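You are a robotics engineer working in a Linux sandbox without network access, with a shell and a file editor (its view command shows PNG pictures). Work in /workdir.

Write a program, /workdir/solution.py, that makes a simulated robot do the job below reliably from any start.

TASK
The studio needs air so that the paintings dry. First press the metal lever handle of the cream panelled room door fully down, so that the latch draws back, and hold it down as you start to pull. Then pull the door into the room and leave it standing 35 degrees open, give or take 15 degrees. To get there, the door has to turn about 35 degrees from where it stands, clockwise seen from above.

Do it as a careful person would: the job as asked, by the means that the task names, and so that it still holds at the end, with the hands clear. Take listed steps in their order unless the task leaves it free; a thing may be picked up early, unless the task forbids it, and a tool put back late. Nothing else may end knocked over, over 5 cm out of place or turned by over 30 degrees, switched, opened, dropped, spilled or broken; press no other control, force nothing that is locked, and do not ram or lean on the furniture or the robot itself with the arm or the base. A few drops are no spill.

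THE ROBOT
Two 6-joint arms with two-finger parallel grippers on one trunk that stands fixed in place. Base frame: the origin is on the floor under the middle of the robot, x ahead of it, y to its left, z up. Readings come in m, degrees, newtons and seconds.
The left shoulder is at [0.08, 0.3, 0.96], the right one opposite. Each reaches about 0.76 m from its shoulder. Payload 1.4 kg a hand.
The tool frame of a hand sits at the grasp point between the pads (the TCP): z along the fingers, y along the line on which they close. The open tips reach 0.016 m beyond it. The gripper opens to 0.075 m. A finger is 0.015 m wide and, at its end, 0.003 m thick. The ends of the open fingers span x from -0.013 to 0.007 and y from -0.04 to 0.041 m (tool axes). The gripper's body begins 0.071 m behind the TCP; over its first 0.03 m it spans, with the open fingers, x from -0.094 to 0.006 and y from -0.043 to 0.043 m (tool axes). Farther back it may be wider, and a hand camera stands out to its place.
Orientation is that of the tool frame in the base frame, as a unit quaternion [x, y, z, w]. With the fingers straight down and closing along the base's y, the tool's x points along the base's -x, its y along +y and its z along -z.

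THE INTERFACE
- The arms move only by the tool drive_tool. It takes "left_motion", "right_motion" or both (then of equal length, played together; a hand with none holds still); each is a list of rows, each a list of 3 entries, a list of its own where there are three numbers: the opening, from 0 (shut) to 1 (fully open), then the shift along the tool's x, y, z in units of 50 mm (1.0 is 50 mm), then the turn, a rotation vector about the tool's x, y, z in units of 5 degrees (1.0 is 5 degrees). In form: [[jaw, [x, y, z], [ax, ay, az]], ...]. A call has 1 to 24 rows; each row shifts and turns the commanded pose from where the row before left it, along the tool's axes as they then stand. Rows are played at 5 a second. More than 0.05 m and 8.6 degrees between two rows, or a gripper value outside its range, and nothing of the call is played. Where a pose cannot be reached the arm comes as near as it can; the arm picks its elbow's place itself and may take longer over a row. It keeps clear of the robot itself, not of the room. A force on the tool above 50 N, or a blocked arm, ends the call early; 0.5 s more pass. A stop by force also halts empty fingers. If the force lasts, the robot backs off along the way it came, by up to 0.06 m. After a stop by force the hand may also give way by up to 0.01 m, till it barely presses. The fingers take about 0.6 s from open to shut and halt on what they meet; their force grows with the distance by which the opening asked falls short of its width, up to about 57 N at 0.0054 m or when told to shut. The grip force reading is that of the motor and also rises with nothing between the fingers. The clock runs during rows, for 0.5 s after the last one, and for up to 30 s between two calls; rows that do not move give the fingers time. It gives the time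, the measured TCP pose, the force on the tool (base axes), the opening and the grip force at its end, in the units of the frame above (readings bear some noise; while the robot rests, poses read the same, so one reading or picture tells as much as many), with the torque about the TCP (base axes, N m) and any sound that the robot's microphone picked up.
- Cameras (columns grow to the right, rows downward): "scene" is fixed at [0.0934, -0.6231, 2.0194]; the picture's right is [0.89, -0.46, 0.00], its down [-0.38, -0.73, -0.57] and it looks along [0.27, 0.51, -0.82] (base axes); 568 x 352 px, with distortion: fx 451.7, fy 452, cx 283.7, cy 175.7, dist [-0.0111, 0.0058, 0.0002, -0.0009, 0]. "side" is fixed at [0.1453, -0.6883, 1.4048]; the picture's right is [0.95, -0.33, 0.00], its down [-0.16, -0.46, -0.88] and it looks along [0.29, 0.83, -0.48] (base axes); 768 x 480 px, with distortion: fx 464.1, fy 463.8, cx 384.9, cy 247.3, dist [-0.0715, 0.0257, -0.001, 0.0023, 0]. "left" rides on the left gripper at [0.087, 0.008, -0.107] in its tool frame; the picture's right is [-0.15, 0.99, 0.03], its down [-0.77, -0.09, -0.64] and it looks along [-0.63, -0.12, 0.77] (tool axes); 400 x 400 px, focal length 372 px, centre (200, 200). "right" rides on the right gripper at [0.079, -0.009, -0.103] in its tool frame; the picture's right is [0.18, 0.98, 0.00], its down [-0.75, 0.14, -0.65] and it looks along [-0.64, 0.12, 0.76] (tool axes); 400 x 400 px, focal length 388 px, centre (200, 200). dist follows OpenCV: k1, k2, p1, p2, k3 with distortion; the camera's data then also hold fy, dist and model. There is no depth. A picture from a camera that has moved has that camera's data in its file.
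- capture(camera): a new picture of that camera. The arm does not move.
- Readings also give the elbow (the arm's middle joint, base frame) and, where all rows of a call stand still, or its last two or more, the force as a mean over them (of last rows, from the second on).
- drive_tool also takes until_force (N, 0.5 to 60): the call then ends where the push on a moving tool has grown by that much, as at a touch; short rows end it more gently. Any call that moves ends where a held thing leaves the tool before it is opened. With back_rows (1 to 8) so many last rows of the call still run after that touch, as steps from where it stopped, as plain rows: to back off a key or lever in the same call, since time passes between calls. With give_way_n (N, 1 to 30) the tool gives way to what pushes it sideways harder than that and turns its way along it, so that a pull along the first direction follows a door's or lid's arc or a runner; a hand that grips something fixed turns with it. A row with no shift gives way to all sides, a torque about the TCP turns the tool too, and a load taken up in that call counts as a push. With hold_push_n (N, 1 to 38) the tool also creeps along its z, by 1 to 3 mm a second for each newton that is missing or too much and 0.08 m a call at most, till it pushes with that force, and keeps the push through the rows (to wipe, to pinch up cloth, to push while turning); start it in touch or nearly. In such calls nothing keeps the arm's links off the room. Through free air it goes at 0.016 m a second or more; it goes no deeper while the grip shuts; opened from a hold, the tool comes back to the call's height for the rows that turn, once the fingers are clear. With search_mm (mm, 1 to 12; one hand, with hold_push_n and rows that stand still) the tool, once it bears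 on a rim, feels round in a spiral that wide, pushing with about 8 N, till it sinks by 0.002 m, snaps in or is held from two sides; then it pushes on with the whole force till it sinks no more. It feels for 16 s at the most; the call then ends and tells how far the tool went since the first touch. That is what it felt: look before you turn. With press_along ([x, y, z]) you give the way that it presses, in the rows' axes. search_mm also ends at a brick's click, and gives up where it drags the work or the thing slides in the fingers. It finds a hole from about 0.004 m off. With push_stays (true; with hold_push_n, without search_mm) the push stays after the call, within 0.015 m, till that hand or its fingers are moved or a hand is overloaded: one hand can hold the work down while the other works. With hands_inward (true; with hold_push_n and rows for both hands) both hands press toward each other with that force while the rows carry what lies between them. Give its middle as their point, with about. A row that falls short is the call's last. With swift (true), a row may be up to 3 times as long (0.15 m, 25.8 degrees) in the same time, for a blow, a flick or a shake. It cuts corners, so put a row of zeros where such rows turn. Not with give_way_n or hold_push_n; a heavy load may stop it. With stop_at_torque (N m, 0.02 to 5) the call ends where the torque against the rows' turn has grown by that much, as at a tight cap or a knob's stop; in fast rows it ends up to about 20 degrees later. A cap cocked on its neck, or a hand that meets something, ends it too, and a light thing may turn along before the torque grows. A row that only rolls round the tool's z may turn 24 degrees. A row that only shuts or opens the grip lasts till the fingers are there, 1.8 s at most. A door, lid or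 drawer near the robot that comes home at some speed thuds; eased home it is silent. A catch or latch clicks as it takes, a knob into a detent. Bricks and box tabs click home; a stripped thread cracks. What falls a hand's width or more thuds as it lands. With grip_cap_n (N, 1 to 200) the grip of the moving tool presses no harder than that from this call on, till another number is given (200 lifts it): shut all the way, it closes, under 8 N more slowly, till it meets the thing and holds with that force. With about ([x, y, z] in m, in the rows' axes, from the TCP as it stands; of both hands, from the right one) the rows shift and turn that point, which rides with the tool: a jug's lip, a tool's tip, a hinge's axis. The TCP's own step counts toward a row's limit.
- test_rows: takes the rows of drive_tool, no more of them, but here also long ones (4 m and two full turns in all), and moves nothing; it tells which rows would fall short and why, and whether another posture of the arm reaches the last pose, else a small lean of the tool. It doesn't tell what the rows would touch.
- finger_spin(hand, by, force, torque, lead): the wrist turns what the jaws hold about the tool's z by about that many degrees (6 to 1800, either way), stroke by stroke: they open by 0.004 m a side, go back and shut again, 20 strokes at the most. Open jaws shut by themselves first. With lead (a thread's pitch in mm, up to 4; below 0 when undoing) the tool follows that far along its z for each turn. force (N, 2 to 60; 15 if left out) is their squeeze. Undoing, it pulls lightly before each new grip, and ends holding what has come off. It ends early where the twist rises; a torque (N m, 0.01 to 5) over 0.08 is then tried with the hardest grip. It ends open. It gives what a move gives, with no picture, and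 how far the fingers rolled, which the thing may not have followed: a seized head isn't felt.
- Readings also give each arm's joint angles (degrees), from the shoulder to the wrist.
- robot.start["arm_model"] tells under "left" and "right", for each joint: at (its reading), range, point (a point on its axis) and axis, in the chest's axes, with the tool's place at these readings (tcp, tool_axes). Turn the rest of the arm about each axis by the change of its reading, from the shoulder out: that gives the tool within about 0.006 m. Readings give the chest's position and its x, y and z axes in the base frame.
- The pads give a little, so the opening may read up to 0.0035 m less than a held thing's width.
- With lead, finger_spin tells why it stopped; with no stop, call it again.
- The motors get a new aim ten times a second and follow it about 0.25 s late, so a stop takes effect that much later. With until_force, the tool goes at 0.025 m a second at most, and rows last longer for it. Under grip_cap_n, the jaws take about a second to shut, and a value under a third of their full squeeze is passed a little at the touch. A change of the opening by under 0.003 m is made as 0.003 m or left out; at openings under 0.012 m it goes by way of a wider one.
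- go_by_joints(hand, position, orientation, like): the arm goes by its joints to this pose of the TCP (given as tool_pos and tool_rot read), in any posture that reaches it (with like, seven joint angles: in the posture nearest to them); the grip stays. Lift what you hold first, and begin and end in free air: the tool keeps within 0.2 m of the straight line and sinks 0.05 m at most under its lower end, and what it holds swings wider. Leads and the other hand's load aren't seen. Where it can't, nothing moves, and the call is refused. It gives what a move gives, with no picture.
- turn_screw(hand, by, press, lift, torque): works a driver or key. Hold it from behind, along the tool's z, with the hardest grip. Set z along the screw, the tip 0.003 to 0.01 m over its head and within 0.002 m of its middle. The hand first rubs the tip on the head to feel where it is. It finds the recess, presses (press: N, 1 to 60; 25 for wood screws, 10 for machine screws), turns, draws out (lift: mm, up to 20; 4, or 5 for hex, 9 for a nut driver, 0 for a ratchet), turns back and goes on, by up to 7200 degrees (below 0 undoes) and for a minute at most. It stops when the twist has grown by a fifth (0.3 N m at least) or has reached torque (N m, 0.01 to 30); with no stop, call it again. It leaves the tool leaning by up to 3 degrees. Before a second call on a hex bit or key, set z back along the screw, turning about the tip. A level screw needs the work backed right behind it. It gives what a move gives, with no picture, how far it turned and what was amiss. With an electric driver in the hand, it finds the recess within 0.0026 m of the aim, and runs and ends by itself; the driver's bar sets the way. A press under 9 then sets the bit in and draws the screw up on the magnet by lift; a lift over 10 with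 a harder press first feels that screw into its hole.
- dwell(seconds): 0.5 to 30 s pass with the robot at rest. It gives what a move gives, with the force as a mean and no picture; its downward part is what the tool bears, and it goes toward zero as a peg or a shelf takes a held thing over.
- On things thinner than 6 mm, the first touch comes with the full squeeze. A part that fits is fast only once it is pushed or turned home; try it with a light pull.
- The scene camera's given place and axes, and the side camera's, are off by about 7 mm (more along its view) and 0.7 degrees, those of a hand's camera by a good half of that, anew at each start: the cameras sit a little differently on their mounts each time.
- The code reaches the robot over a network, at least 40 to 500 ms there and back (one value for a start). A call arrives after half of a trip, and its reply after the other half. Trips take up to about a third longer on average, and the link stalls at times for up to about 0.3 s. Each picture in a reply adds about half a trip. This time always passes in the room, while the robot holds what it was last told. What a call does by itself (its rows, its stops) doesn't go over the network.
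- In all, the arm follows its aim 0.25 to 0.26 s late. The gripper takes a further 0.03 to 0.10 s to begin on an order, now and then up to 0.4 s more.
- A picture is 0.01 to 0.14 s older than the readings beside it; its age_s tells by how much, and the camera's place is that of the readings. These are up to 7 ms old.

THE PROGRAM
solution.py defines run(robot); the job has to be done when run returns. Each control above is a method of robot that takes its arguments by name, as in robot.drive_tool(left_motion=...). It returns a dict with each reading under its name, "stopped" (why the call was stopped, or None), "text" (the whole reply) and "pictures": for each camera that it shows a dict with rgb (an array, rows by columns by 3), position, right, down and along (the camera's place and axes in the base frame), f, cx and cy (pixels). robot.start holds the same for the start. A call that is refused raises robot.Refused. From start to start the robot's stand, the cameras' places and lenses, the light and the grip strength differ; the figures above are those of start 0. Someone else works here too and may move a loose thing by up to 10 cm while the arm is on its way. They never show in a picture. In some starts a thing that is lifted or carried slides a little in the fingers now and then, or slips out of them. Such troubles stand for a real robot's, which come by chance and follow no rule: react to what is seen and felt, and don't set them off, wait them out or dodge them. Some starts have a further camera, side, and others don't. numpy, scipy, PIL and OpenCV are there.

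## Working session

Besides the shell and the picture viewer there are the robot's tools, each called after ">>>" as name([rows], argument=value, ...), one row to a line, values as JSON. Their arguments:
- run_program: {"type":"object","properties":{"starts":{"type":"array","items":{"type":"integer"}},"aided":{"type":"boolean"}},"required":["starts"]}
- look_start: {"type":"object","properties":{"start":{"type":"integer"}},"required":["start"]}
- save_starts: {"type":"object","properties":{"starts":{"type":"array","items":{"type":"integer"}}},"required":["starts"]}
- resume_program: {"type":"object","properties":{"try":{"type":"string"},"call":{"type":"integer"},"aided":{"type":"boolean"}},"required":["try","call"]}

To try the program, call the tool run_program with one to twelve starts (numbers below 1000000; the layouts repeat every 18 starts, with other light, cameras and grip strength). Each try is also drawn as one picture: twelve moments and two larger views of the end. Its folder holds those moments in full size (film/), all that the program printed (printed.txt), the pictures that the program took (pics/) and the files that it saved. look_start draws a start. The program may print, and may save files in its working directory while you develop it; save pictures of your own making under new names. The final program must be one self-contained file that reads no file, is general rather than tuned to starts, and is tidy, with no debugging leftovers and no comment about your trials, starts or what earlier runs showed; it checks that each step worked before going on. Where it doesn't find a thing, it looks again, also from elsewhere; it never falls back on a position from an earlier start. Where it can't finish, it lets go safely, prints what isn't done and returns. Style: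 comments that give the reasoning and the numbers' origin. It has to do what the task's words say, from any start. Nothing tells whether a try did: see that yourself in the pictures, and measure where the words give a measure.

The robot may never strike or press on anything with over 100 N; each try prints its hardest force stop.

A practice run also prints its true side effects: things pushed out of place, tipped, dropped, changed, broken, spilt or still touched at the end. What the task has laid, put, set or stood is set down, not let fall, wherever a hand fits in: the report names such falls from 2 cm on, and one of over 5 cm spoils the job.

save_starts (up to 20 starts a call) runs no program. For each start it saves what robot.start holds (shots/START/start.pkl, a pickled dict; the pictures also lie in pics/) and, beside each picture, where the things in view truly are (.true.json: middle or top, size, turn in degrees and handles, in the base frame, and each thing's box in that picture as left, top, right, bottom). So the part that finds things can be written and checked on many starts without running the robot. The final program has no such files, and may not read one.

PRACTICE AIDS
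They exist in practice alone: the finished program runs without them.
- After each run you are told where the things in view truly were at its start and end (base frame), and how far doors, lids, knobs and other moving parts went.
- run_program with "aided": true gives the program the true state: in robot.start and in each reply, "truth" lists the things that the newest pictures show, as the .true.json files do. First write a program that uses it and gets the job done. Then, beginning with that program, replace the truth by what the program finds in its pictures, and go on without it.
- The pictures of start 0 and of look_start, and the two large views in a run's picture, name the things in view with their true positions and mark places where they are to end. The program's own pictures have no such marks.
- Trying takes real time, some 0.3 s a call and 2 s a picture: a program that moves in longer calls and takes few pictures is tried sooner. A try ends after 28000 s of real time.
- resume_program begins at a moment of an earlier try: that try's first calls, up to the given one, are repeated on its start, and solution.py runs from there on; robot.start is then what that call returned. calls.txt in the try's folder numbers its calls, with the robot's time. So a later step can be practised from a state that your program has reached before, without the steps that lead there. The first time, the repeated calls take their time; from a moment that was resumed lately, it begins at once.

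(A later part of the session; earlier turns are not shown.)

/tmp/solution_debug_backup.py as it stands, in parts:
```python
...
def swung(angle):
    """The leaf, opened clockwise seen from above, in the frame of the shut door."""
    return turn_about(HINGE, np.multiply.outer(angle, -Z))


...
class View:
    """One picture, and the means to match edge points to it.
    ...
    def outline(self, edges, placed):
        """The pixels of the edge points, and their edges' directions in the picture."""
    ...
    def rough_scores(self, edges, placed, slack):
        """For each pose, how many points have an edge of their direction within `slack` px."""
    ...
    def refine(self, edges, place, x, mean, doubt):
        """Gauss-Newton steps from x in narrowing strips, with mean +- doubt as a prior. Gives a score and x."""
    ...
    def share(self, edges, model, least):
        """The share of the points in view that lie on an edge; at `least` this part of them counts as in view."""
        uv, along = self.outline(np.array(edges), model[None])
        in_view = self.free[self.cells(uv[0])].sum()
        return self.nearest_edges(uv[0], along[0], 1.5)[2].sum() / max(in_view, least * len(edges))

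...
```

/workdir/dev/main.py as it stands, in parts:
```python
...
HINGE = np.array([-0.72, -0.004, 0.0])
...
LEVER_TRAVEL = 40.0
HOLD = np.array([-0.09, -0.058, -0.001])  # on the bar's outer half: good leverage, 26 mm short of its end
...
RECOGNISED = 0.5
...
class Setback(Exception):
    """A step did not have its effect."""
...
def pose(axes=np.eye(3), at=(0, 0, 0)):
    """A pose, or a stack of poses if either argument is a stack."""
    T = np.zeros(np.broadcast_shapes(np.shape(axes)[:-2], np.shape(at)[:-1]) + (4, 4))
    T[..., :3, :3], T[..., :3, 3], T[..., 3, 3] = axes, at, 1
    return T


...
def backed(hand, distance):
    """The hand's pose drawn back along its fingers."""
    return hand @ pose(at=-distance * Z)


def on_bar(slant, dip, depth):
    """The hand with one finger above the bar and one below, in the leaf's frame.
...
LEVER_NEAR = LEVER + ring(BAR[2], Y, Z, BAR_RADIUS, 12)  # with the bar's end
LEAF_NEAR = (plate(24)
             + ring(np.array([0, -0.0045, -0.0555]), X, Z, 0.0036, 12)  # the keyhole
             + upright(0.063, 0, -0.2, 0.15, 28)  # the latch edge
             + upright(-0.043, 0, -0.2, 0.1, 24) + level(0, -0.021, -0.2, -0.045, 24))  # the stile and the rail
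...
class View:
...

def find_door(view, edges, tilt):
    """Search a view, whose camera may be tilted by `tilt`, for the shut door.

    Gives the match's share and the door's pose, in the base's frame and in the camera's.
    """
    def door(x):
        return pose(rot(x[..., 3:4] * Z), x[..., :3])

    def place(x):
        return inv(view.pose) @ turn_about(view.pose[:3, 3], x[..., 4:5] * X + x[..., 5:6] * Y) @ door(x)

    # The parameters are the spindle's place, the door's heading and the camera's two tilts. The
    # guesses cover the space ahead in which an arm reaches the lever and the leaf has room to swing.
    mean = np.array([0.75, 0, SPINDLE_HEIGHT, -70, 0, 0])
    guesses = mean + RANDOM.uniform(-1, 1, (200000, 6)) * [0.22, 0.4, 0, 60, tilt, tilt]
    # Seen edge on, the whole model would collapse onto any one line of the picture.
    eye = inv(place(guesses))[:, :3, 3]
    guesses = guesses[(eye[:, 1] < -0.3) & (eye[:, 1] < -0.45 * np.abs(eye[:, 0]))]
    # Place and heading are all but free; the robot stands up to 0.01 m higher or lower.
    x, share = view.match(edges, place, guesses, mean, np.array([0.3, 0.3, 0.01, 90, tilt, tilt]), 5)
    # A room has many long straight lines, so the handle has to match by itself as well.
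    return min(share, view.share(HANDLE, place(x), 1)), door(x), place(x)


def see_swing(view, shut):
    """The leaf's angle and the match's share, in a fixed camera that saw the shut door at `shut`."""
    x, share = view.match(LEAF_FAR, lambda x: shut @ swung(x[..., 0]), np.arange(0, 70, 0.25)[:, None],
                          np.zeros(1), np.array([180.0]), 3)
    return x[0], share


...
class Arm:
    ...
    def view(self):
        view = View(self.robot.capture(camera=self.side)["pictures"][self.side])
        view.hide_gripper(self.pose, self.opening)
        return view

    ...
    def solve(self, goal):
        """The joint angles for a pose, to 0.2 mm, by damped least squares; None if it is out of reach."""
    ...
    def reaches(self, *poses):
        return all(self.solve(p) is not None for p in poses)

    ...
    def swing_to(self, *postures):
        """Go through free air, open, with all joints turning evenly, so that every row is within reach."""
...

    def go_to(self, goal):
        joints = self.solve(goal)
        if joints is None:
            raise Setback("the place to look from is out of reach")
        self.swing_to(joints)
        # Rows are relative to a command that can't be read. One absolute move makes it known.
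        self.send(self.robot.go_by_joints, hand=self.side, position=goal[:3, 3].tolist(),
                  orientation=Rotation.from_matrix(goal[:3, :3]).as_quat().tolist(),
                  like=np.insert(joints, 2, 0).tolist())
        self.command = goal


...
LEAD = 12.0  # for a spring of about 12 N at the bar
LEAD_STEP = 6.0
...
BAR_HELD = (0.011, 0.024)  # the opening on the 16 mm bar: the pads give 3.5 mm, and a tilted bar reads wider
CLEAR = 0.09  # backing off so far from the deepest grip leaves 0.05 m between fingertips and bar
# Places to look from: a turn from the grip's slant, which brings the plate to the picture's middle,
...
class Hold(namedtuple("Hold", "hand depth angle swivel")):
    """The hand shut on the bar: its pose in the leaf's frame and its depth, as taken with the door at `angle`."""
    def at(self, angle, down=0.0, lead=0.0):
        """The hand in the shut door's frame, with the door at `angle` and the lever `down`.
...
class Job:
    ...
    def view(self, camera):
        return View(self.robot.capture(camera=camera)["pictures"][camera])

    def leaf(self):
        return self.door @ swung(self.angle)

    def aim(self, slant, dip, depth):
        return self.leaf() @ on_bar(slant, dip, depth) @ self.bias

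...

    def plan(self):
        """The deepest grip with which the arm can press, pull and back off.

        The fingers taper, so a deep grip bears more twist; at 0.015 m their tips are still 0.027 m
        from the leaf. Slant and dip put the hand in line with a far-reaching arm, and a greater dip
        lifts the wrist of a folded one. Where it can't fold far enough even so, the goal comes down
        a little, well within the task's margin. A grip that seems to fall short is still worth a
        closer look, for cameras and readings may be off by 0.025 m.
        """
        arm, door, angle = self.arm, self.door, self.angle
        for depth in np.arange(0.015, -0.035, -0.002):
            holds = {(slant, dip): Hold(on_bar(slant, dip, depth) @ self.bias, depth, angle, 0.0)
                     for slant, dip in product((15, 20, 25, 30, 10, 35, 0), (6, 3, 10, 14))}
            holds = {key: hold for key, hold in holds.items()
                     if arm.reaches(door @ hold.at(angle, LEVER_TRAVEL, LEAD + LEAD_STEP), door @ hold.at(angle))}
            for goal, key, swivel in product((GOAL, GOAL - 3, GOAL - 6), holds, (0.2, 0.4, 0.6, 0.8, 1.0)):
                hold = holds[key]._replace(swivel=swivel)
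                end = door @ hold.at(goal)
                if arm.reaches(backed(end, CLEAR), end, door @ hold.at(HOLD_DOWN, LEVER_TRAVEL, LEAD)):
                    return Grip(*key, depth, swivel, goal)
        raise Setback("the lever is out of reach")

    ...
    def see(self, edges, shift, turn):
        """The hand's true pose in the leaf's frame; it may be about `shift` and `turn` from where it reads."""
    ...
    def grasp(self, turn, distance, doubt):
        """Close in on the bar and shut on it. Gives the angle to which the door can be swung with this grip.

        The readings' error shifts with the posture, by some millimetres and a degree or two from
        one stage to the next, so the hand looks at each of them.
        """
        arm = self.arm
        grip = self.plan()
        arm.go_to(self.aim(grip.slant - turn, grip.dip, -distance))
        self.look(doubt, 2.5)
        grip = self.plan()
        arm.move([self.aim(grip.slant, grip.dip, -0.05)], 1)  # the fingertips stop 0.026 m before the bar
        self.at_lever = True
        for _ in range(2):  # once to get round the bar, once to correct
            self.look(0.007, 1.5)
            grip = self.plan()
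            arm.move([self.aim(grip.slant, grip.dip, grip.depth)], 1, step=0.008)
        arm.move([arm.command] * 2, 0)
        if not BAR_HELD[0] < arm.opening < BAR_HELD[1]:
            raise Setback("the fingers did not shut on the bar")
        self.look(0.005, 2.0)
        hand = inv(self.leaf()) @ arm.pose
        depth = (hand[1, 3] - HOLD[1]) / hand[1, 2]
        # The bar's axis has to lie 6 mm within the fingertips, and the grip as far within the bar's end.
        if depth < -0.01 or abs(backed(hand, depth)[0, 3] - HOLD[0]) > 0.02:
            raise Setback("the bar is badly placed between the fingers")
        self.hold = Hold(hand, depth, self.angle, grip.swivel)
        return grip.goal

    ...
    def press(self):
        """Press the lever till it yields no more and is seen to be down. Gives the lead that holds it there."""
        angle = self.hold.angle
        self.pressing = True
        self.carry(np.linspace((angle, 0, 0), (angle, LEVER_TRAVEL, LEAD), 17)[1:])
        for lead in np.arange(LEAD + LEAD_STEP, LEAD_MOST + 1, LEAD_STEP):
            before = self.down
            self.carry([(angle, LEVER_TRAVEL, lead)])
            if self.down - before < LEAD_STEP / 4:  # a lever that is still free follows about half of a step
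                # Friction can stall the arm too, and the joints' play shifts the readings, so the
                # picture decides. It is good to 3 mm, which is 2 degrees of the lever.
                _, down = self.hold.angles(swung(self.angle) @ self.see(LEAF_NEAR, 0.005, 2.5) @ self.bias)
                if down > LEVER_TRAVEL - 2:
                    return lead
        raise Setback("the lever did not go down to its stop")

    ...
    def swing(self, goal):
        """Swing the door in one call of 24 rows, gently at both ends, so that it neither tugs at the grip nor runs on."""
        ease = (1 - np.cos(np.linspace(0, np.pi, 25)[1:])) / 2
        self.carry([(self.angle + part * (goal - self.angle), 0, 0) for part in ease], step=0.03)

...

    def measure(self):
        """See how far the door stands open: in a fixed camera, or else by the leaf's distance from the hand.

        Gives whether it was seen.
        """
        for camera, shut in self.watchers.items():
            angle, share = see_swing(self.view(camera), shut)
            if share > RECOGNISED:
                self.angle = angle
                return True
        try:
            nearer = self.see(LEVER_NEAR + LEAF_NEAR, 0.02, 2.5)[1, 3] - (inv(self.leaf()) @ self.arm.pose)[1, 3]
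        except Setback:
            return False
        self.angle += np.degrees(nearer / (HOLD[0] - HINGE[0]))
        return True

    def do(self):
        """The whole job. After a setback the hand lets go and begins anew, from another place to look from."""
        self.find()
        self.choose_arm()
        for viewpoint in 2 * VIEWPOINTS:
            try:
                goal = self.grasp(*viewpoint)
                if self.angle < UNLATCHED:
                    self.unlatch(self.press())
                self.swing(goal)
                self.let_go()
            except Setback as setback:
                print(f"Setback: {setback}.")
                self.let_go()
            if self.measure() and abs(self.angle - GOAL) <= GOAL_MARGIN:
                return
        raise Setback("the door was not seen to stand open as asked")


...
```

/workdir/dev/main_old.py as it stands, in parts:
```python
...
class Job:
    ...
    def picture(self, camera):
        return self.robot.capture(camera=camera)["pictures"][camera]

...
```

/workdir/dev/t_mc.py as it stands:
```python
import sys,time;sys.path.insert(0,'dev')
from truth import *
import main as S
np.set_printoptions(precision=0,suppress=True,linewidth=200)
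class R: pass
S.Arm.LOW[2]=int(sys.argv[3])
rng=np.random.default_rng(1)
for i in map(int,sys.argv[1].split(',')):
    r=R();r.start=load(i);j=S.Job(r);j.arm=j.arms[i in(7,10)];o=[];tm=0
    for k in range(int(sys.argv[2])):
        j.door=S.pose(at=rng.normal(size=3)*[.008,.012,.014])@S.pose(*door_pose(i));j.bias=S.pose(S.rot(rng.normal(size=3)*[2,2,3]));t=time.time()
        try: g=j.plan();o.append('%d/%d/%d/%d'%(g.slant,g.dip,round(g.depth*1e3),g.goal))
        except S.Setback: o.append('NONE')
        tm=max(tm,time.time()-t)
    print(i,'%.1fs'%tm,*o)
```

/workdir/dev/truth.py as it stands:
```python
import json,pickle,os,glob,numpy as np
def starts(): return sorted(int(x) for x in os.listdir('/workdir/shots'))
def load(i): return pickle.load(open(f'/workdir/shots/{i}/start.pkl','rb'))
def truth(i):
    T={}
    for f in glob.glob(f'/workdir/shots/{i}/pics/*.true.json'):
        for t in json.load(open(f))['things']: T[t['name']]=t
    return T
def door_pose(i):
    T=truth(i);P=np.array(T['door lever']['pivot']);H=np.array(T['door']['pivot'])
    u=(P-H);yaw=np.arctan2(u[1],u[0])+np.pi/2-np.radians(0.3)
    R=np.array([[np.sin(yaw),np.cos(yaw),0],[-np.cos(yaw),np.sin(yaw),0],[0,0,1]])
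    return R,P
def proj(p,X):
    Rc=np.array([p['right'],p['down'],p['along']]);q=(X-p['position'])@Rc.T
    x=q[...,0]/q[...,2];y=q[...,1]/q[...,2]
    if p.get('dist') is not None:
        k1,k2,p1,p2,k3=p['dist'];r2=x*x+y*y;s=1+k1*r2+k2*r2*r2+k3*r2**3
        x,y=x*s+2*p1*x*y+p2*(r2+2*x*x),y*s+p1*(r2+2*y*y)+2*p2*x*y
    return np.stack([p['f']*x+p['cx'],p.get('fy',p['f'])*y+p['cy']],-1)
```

```bash
cd /workdir && cat > dev/t_swing.py <<'EOF'
import sys,pickle;sys.path.insert(0,'dev')
import numpy as np,cv2,main as S
seen,sw=pickle.load(open('runs/012_start1019/seen.pkl','rb'))
lens,shut,out=sw[0];print(out)
v=S.View(lens);E=np.array(S.LEAF_FAR)
A=np.arange(25,42,0.5)
rs=v.rough_scores(E,shut@S.swung(A),3)
for a,r in zip(A,rs):
    sc,x=v.refine(E,lambda x:shut@S.swung(x[...,0]),np.array([a]),np.zeros(1),np.array([180.]))
    print(a,'rough %.1f'%r,'share %.2f'%v.share(E,shut@S.swung(a),1/3),'handle %.2f'%v.share(S.HANDLE,shut@S.swung(a),1),'->%.1f %.1f'%(x[0],sc))
ims=[]
for a in (out[0],34.3):
    im=cv2.resize(np.asarray(lens['rgb'])[:,:,::-1].astype(np.uint8),None,fx=3,fy=3,interpolation=cv2.INTER_CUBIC)
    uv,_=v.outline(E,(shut@S.swung(a))[None])
    for p in uv[0]: cv2.circle(im,tuple(int(round(c)) for c in (p+.5)*3-.5),1,(0,0,255),-1)
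    ims.append(im[:,400:1250])
cv2.imwrite('/tmp/sw.png',np.hstack(ims))
print(np.linalg.inv(shut@S.swung(34.3))[:3,3])
EOF
OMP_NUM_THREADS=1 python dev/t_swing.py
```

```text
(np.float64(30.53381952061265), np.float64(0.6547279690483878))
25.0 rough 50.3 share 0.41 handle 0.37 ->25.7 99.0
25.5 rough 66.4 share 0.46 handle 0.46 ->25.9 109.1
26.0 rough 74.6 share 0.53 handle 0.53 ->26.0 109.5
26.5 rough 82.4 share 0.47 handle 0.33 ->26.0 107.6
27.0 rough 77.9 share 0.47 handle 0.38 ->27.0 99.2
27.5 rough 95.4 share 0.46 handle 0.30 ->27.2 101.8
28.0 rough 84.8 share 0.41 handle 0.20 ->27.4 95.2
28.5 rough 78.5 share 0.42 handle 0.17 ->28.7 81.5
29.0 rough 85.7 share 0.43 handle 0.17 ->30.0 129.6
29.5 rough 109.2 share 0.45 handle 0.21 ->30.2 124.0
30.0 rough 123.5 share 0.63 handle 0.53 ->30.5 134.4
30.5 rough 133.2 share 0.65 handle 0.53 ->30.5 134.9
31.0 rough 140.8 share 0.66 handle 0.58 ->30.6 131.8
31.5 rough 133.3 share 0.53 handle 0.17 ->30.6 131.1
32.0 rough 87.5 share 0.33 handle 0.14 ->30.7 130.9
32.5 rough 63.7 share 0.22 handle 0.10 ->30.8 134.4
33.0 rough 55.0 share 0.21 handle 0.20 ->31.5 108.2
33.5 rough 54.6 share 0.20 handle 0.23 ->34.5 81.8
34.0 rough 81.8 share 0.24 handle 0.32 ->34.6 81.9
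34.5 rough 94.6 share 0.40 handle 0.57 ->34.6 81.8
35.0 rough 68.8 share 0.31 handle 0.51 ->34.6 79.5
35.5 rough 43.1 share 0.23 handle 0.33 ->34.8 75.5
36.0 rough 30.3 share 0.18 handle 0.18 ->35.1 61.5
36.5 rough 18.4 share 0.12 handle 0.12 ->35.6 47.2
37.0 rough 12.4 share 0.13 handle 0.15 ->37.3 34.1
37.5 rough 14.8 share 0.16 handle 0.22 ->38.0 39.0
38.0 rough 21.0 share 0.19 handle 0.28 ->38.2 39.9
38.5 rough 29.4 share 0.18 handle 0.25 ->38.4 40.6
39.0 rough 30.2 share 0.17 handle 0.22 ->39.2 43.0
39.5 rough 29.5 share 0.22 handle 0.34 ->39.4 43.5
40.0 rough 32.6 share 0.16 handle 0.19 ->40.0 35.4
40.5 rough 36.6 share 0.19 handle 0.21 ->41.0 48.0
41.0 rough 35.1 share 0.25 handle 0.30 ->41.1 54.4
41.5 rough 37.6 share 0.23 handle 0.28 ->41.2 53.7
[0.44082443 0.05701331 0.61234446]
```

View /tmp/sw.png

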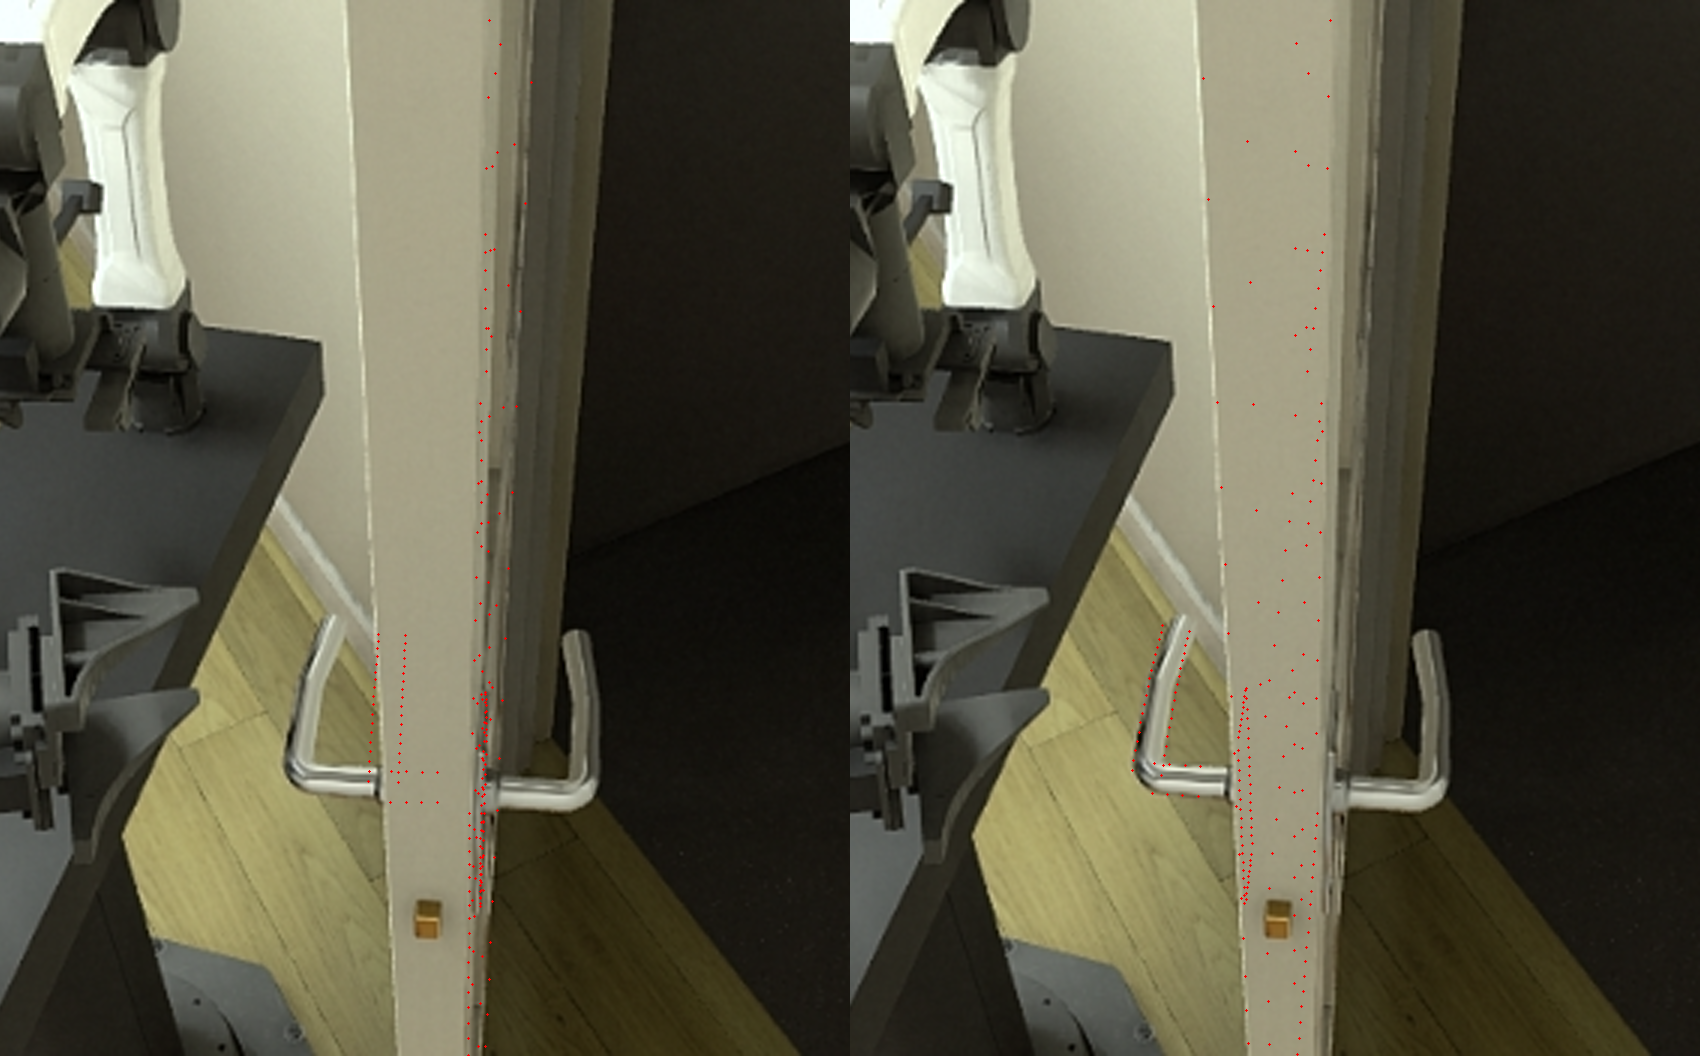

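```bash
cd /workdir && cp dev/main.py dev/main_v1.py && cat > /tmp/eye.py <<'EOF'
import sys;sys.path.insert(0,'dev')
from truth import *
import main as S
np.set_printoptions(precision=2,suppress=True,linewidth=200)
for i in range(18):
    st=load(i);D=S.pose(*door_pose(i))
    print(i,*[(c,(np.linalg.inv(D@S.swung(np.array([0.,35.])))@np.r_[st['pictures'][c]['position'],1])[:,:2].ravel()) for c in('scene','side') if c in st['pictures']])
EOF
python /tmp/eye.py
```

```text
0 ('scene', array([-0.06, -1.  ,  0.4 , -0.44])) ('side', array([ 0.03, -1.02,  0.47, -0.4 ]))
1 ('scene', array([-0.2 , -0.56,  0.02, -0.16])) ('side', array([-0.19, -1.24,  0.42, -0.71]))
2 ('scene', array([-0.31, -0.63, -0.03, -0.28])) ('side', array([ 0.17, -0.94,  0.55, -0.26]))
3 ('scene', array([-0.02, -0.75,  0.28, -0.21])) ('side', array([ 0.2 , -1.3 ,  0.78, -0.53]))
4 ('scene', array([-0.08, -0.59,  0.14, -0.12])) ('side', array([-0.08, -1.45,  0.64, -0.82]))
5 ('scene', array([-0.3 , -0.57, -0.05, -0.22])) ('side', array([ 0.25, -1.3 ,  0.82, -0.51]))
6 ('scene', array([-0.2 , -0.58,  0.04, -0.18])) ('side', array([-0.17, -1.46,  0.57, -0.88]))
7 ('scene', array([-0.2 , -0.57,  0.03, -0.16])) ('side', array([-0.93, -0.4 , -0.66, -0.45]))
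8 ('scene', array([ 0.27, -0.62,  0.45,  0.06])) ('side', array([-0.17, -1.12,  0.38, -0.6 ]))
9 ('scene', array([ 0.18, -0.65,  0.38, -0.02])) ('side', array([ 0.33, -1.22,  0.84, -0.4 ]))
10 ('scene', array([-0.57, -0.66, -0.22, -0.46])) ('side', array([-1.4 , -1.96, -0.16, -2.  ]))
11 ('scene', array([-0.26, -0.56, -0.03, -0.2 ])) ('side', array([ 0.27, -0.89,  0.59, -0.16]))
12 ('scene', array([-0.13, -0.61,  0.11, -0.16])) ('side', array([ 0.3 , -0.84,  0.59, -0.1 ]))
13 ('scene', array([-0.4 , -0.58, -0.12, -0.29])) ('side', array([ 0.29, -0.87,  0.61, -0.14]))
14 ('scene', array([ 0.22, -0.74,  0.47, -0.07])) ('side', array([-0.23, -1.24,  0.39, -0.74]))
15 ('scene', array([-0.21, -0.93,  0.23, -0.47])) ('side', array([-0.03, -1.45,  0.67, -0.79]))
16 ('scene', array([ 0.03, -0.83,  0.37, -0.25])) ('side', array([-0.13, -1.44,  0.59, -0.84]))
17 ('scene', array([-0.21, -0.59,  0.03, -0.19])) ('side', array([ 0.14, -1.21,  0.68, -0.5 ]))
```

```bash
cd /workdir && python - <<'EOF'
s=open('dev/main.py').read()
def rep(a,b):
    global s
    assert s.count(a)==1,(s.count(a),a)
    s=s.replace(a,b)

rep('''def find_door(view, edges, tilt):''','''def faces(placed, distance):
    """Whether the camera stands more than `distance` before the leaf and sees it at 25 degrees or more.

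    Seen edge on, the whole model would collapse onto any one line of the picture.
    """
    eye = inv(placed)[..., :3, 3]
    return -eye[..., 1] > np.maximum(distance, 0.45 * np.abs(eye[..., 0]))


def find_door(view, edges, tilt):''')
rep('''    # Seen edge on, the whole model would collapse onto any one line of the picture.
    eye = inv(place(guesses))[:, :3, 3]
    guesses = guesses[(eye[:, 1] < -0.3) & (eye[:, 1] < -0.45 * np.abs(eye[:, 0]))]
''','''    guesses = guesses[faces(place(guesses), 0.3)]
''')
rep('''    def go_to(self, goal):
        joints = self.solve(goal)
        if joints is None:
            raise Setback("the place to look from is out of reach")
        self.swing_to(joints)
''','''    def go_to(self, goals):
        """Go through free air to the first of these poses that is within reach."""
        goal = next(filter(self.reaches, goals), None)
        if goal is None:
            raise Setback("the place to look from is out of reach")
        joints = self.solve(goal)
        self.swing_to(joints)
''')
rep('''        arm.go_to(self.aim(grip.slant - turn, grip.dip, -distance))
''','''        arm.go_to([self.aim(grip.slant - part * turn, grip.dip, -distance) for part in (1, 0.5, 0)])
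''')
rep('''    def plan(self):
        """The deepest grip with which the arm can press, pull and back off.
''','''    def follows(self, hold, spare):
        """Whether the arm can follow the lever down with this hold, and could reach `spare` farther.

        A straight arm is a toggle: its joints no longer yield along its length, so a few
        millimetres of error would press hard on the door.
        """
        up, down = hold.at(hold.angle), hold.at(hold.angle, LEVER_TRAVEL, LEAD + LEAD_STEP)
        return self.arm.reaches(self.door @ backed(down, -spare), self.door @ backed(up, -spare))

    def plan(self):
        """The deepest grip with which the arm can press, pull and back off.
''')
rep('''        for depth in np.arange(0.015, -0.035, -0.002):
            holds = {(slant, dip): Hold(on_bar(slant, dip, depth) @ self.bias, depth, angle, 0.0)
                     for slant, dip in product((15, 20, 25, 30, 10, 35, 0), (6, 3, 10, 14))}
            holds = {key: hold for key, hold in holds.items()
                     if arm.reaches(door @ hold.at(angle, LEVER_TRAVEL, LEAD + LEAD_STEP), door @ hold.at(angle))}
''','''        for depth in np.arange(0.015, -0.035, -0.002):
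            # Where reach is scarce, grip and elbow share it: 8 mm to spare bend the elbow by 20 degrees, 2 mm by 11.
            spare = np.interp(depth, (SHALLOWEST, 0.015), (0.002, 0.008))
            holds = {(slant, dip): Hold(on_bar(slant, dip, depth) @ self.bias, depth, self.angle, 0.0)
                     for slant, dip in product((15, 20, 25, 30, 10, 35, 0), (6, 3, 10, 14))}
            holds = {key: hold for key, hold in holds.items() if self.follows(hold, spare)}
''')
rep('''        arm, door, angle = self.arm, self.door, self.angle
''','''        arm, door = self.arm, self.door
''')
rep('''        # The bar's axis has to lie 6 mm within the fingertips, and the grip as far within the bar's end.
        if depth < -0.01 or abs(backed(hand, depth)[0, 3] - HOLD[0]) > 0.02:
            raise Setback("the bar is badly placed between the fingers")
        self.hold = Hold(hand, depth, self.angle, grip.swivel)
''','''        if depth < SHALLOWEST or abs(backed(hand, depth)[0, 3] - HOLD[0]) > 0.02:  # 6 mm within the bar's end
            raise Setback("the bar is badly placed between the fingers")
        self.hold = Hold(hand, depth, self.angle, grip.swivel)
        if not self.follows(self.hold, 0.0):
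            raise Setback("the grip is too deep for the arm to follow the lever down")
''')
rep('''CLEAR = 0.09  #''','''SHALLOWEST = -0.01  # at this depth of grip the bar's axis still lies 6 mm within the fingertips
CLEAR = 0.09  #''')
rep('''(angle, LEVER_TRAVEL, LEAD), 17)[1:])''','''(angle, LEVER_TRAVEL, LEAD), 25)[1:])''')
rep('''        """Swing the door in one call of 24 rows, gently at both ends, so that it neither tugs at the grip nor runs on."""''',
    '''        """Swing the door in one call, gently at both ends, so that it neither tugs at the grip nor runs on."""''')
a=s.index('    def measure(self):');b=s.index('    def do(self):')
s=s[:a]+'''    def measure(self):
        """See how far the door stands open: by the leaf's distance from the hand, or else in a fixed camera.

        Gives whether it was seen.
        """
        try:
            nearer = self.see(LEVER_NEAR + LEAF_NEAR, 0.02, 2.5)[1, 3] - (inv(self.leaf()) @ self.arm.pose)[1, 3]
        except Setback:
            for camera, shut in self.watchers.items():
                angle, share = see_swing(self.view(camera), shut)
                if share > RECOGNISED and faces(shut @ swung(max(angle, self.angle)), 0.1):
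                    self.angle = angle
                    return True
            return False
        self.angle += np.degrees(nearer / (HOLD[0] - HINGE[0]))
        return True

'''+s[b:]
open('dev/main.py','w').write(s)
EOF
awk 'length>120{print FILENAME": "FNR": "length}' dev/main.py; cat dev/main.py dev/wrap.py > solution.py; (OMP_NUM_THREADS=1 python dev/t_mc.py 0,1,7,8,16,17 12 19 > /tmp/mcA.txt &); OMP_NUM_THREADS=1 python dev/t_mc.py 2,3,4,5,6,9,10,11,12,13,14,15 10 19; sleep 30; cat /tmp/mcA.txt
```

```text
2 0.2s 20/6/15/35 15/6/15/35 15/6/15/35 15/6/15/35 15/6/15/35 20/3/15/35 15/6/15/35 15/6/15/35 20/6/15/35 15/6/15/35
3 0.1s 15/6/15/35 15/6/15/35 15/6/15/35 15/6/15/35 15/6/15/35 15/6/15/35 15/10/15/35 15/6/15/35 15/6/15/35 15/6/15/35
4 0.2s 15/10/15/35 15/10/15/35 15/6/15/35 15/6/15/35 15/6/15/35 15/14/15/35 15/10/15/35 15/6/15/35 15/6/15/35 15/10/15/35
5 0.1s 15/6/15/35 15/10/15/35 15/6/15/35 15/6/15/35 15/6/15/35 15/6/15/35 15/6/15/35 15/6/15/35 15/6/15/35 15/6/15/35
6 0.1s 15/6/15/35 15/6/15/35 15/6/15/35 15/6/15/35 15/6/15/35 15/6/15/35 15/10/15/35 15/6/15/35 15/10/15/35 15/6/15/35
9 0.2s 15/10/15/35 15/6/15/35 15/10/15/35 15/6/15/35 15/10/15/35 15/6/15/35 15/14/15/35 15/6/15/35 15/10/15/35 15/6/15/35
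10 0.8s 20/6/15/35 35/3/9/35 15/10/15/35 15/3/15/35 20/6/15/35 20/3/15/35 15/3/15/35 15/6/15/35 20/6/7/35 15/6/15/35
11 0.1s 15/6/15/35 15/6/15/35 15/6/15/35 15/10/15/35 15/10/15/35 15/6/15/35 15/6/15/35 15/6/15/35 15/6/15/35 15/6/15/35
12 0.7s 20/3/15/35 20/6/9/35 20/3/13/35 15/6/15/35 15/6/15/35 15/6/15/35 25/6/15/35 15/6/15/35 15/14/15/35 15/3/15/35
13 1.3s 20/3/9/35 25/3/15/35 15/3/15/35 25/3/13/35 30/3/15/35 25/3/1/35 15/6/15/35 20/3/9/35 15/10/15/35 15/6/15/35
14 0.7s 25/3/15/35 20/3/15/35 15/6/15/35 30/3/9/35 25/3/15/35 20/6/9/35 15/3/15/35 15/6/11/35 20/3/15/35 15/6/15/35
15 0.2s 15/10/15/35 15/6/15/35 15/6/15/35 15/10/15/35 15/6/15/35 15/6/15/35 15/10/15/35 15/6/15/35 15/6/15/35 15/10/15/35
```

```bash
sleep 60; cat /tmp/mcA.txt; python3 -c "
print([(n,n%18) for n in range(2000,2072) if n%18 in (0,1,7,8,16,17)])"
```

```text
0 1.8s 20/3/-3/35 25/3/5/35 25/3/9/35 25/3/9/35 15/6/15/35 25/3/-5/35 20/3/13/35 25/3/9/35 20/3/-5/35 25/3/3/35 20/6/1/35 25/6/-1/35
1 2.1s 25/3/3/35 20/3/5/35 20/6/-7/35 20/3/-5/35 15/6/1/35 25/3/-1/35 20/6/-9/35 20/6/1/35 25/6/-3/35 20/6/7/35 20/6/3/35 20/3/7/35
7 2.2s 30/6/1/35 35/14/-1/35 30/10/13/35 35/3/11/35 30/6/9/35 25/6/15/35 35/3/5/35 30/10/11/35 35/10/-13/35 35/3/-3/35 30/6/11/35 35/10/1/35
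8 1.6s 25/6/7/35 20/6/5/35 25/3/13/35 20/3/-1/35 30/6/3/35 25/3/9/35 30/6/5/35 20/3/1/35 25/3/9/35 20/3/3/35 25/6/-3/35 20/3/1/35
16 2.1s 25/3/11/35 30/3/1/35 25/6/7/35 25/3/-7/35 20/3/9/35 20/3/5/35 25/6/9/35 25/6/-5/35 15/6/-9/35 25/3/11/35 20/3/1/35 25/3/-1/35
17 1.4s 25/6/-1/35 30/3/9/35 25/10/3/35 25/3/9/35 25/3/13/35 20/3/-1/35 15/3/5/35 20/6/-1/35 20/6/5/35 25/3/9/35 25/3/9/35 30/3/5/35
[(2005, 7), (2006, 8), (2014, 16), (2015, 17), (2016, 0), (2017, 1), (2023, 7), (2024, 8), (2032, 16), (2033, 17), (2034, 0), (2035, 1), (2041, 7), (2042, 8), (2050, 16), (2051, 17), (2052, 0), (2053, 1), (2059, 7), (2060, 8), (2068, 16), (2069, 17), (2070, 0), (2071, 1)]
```

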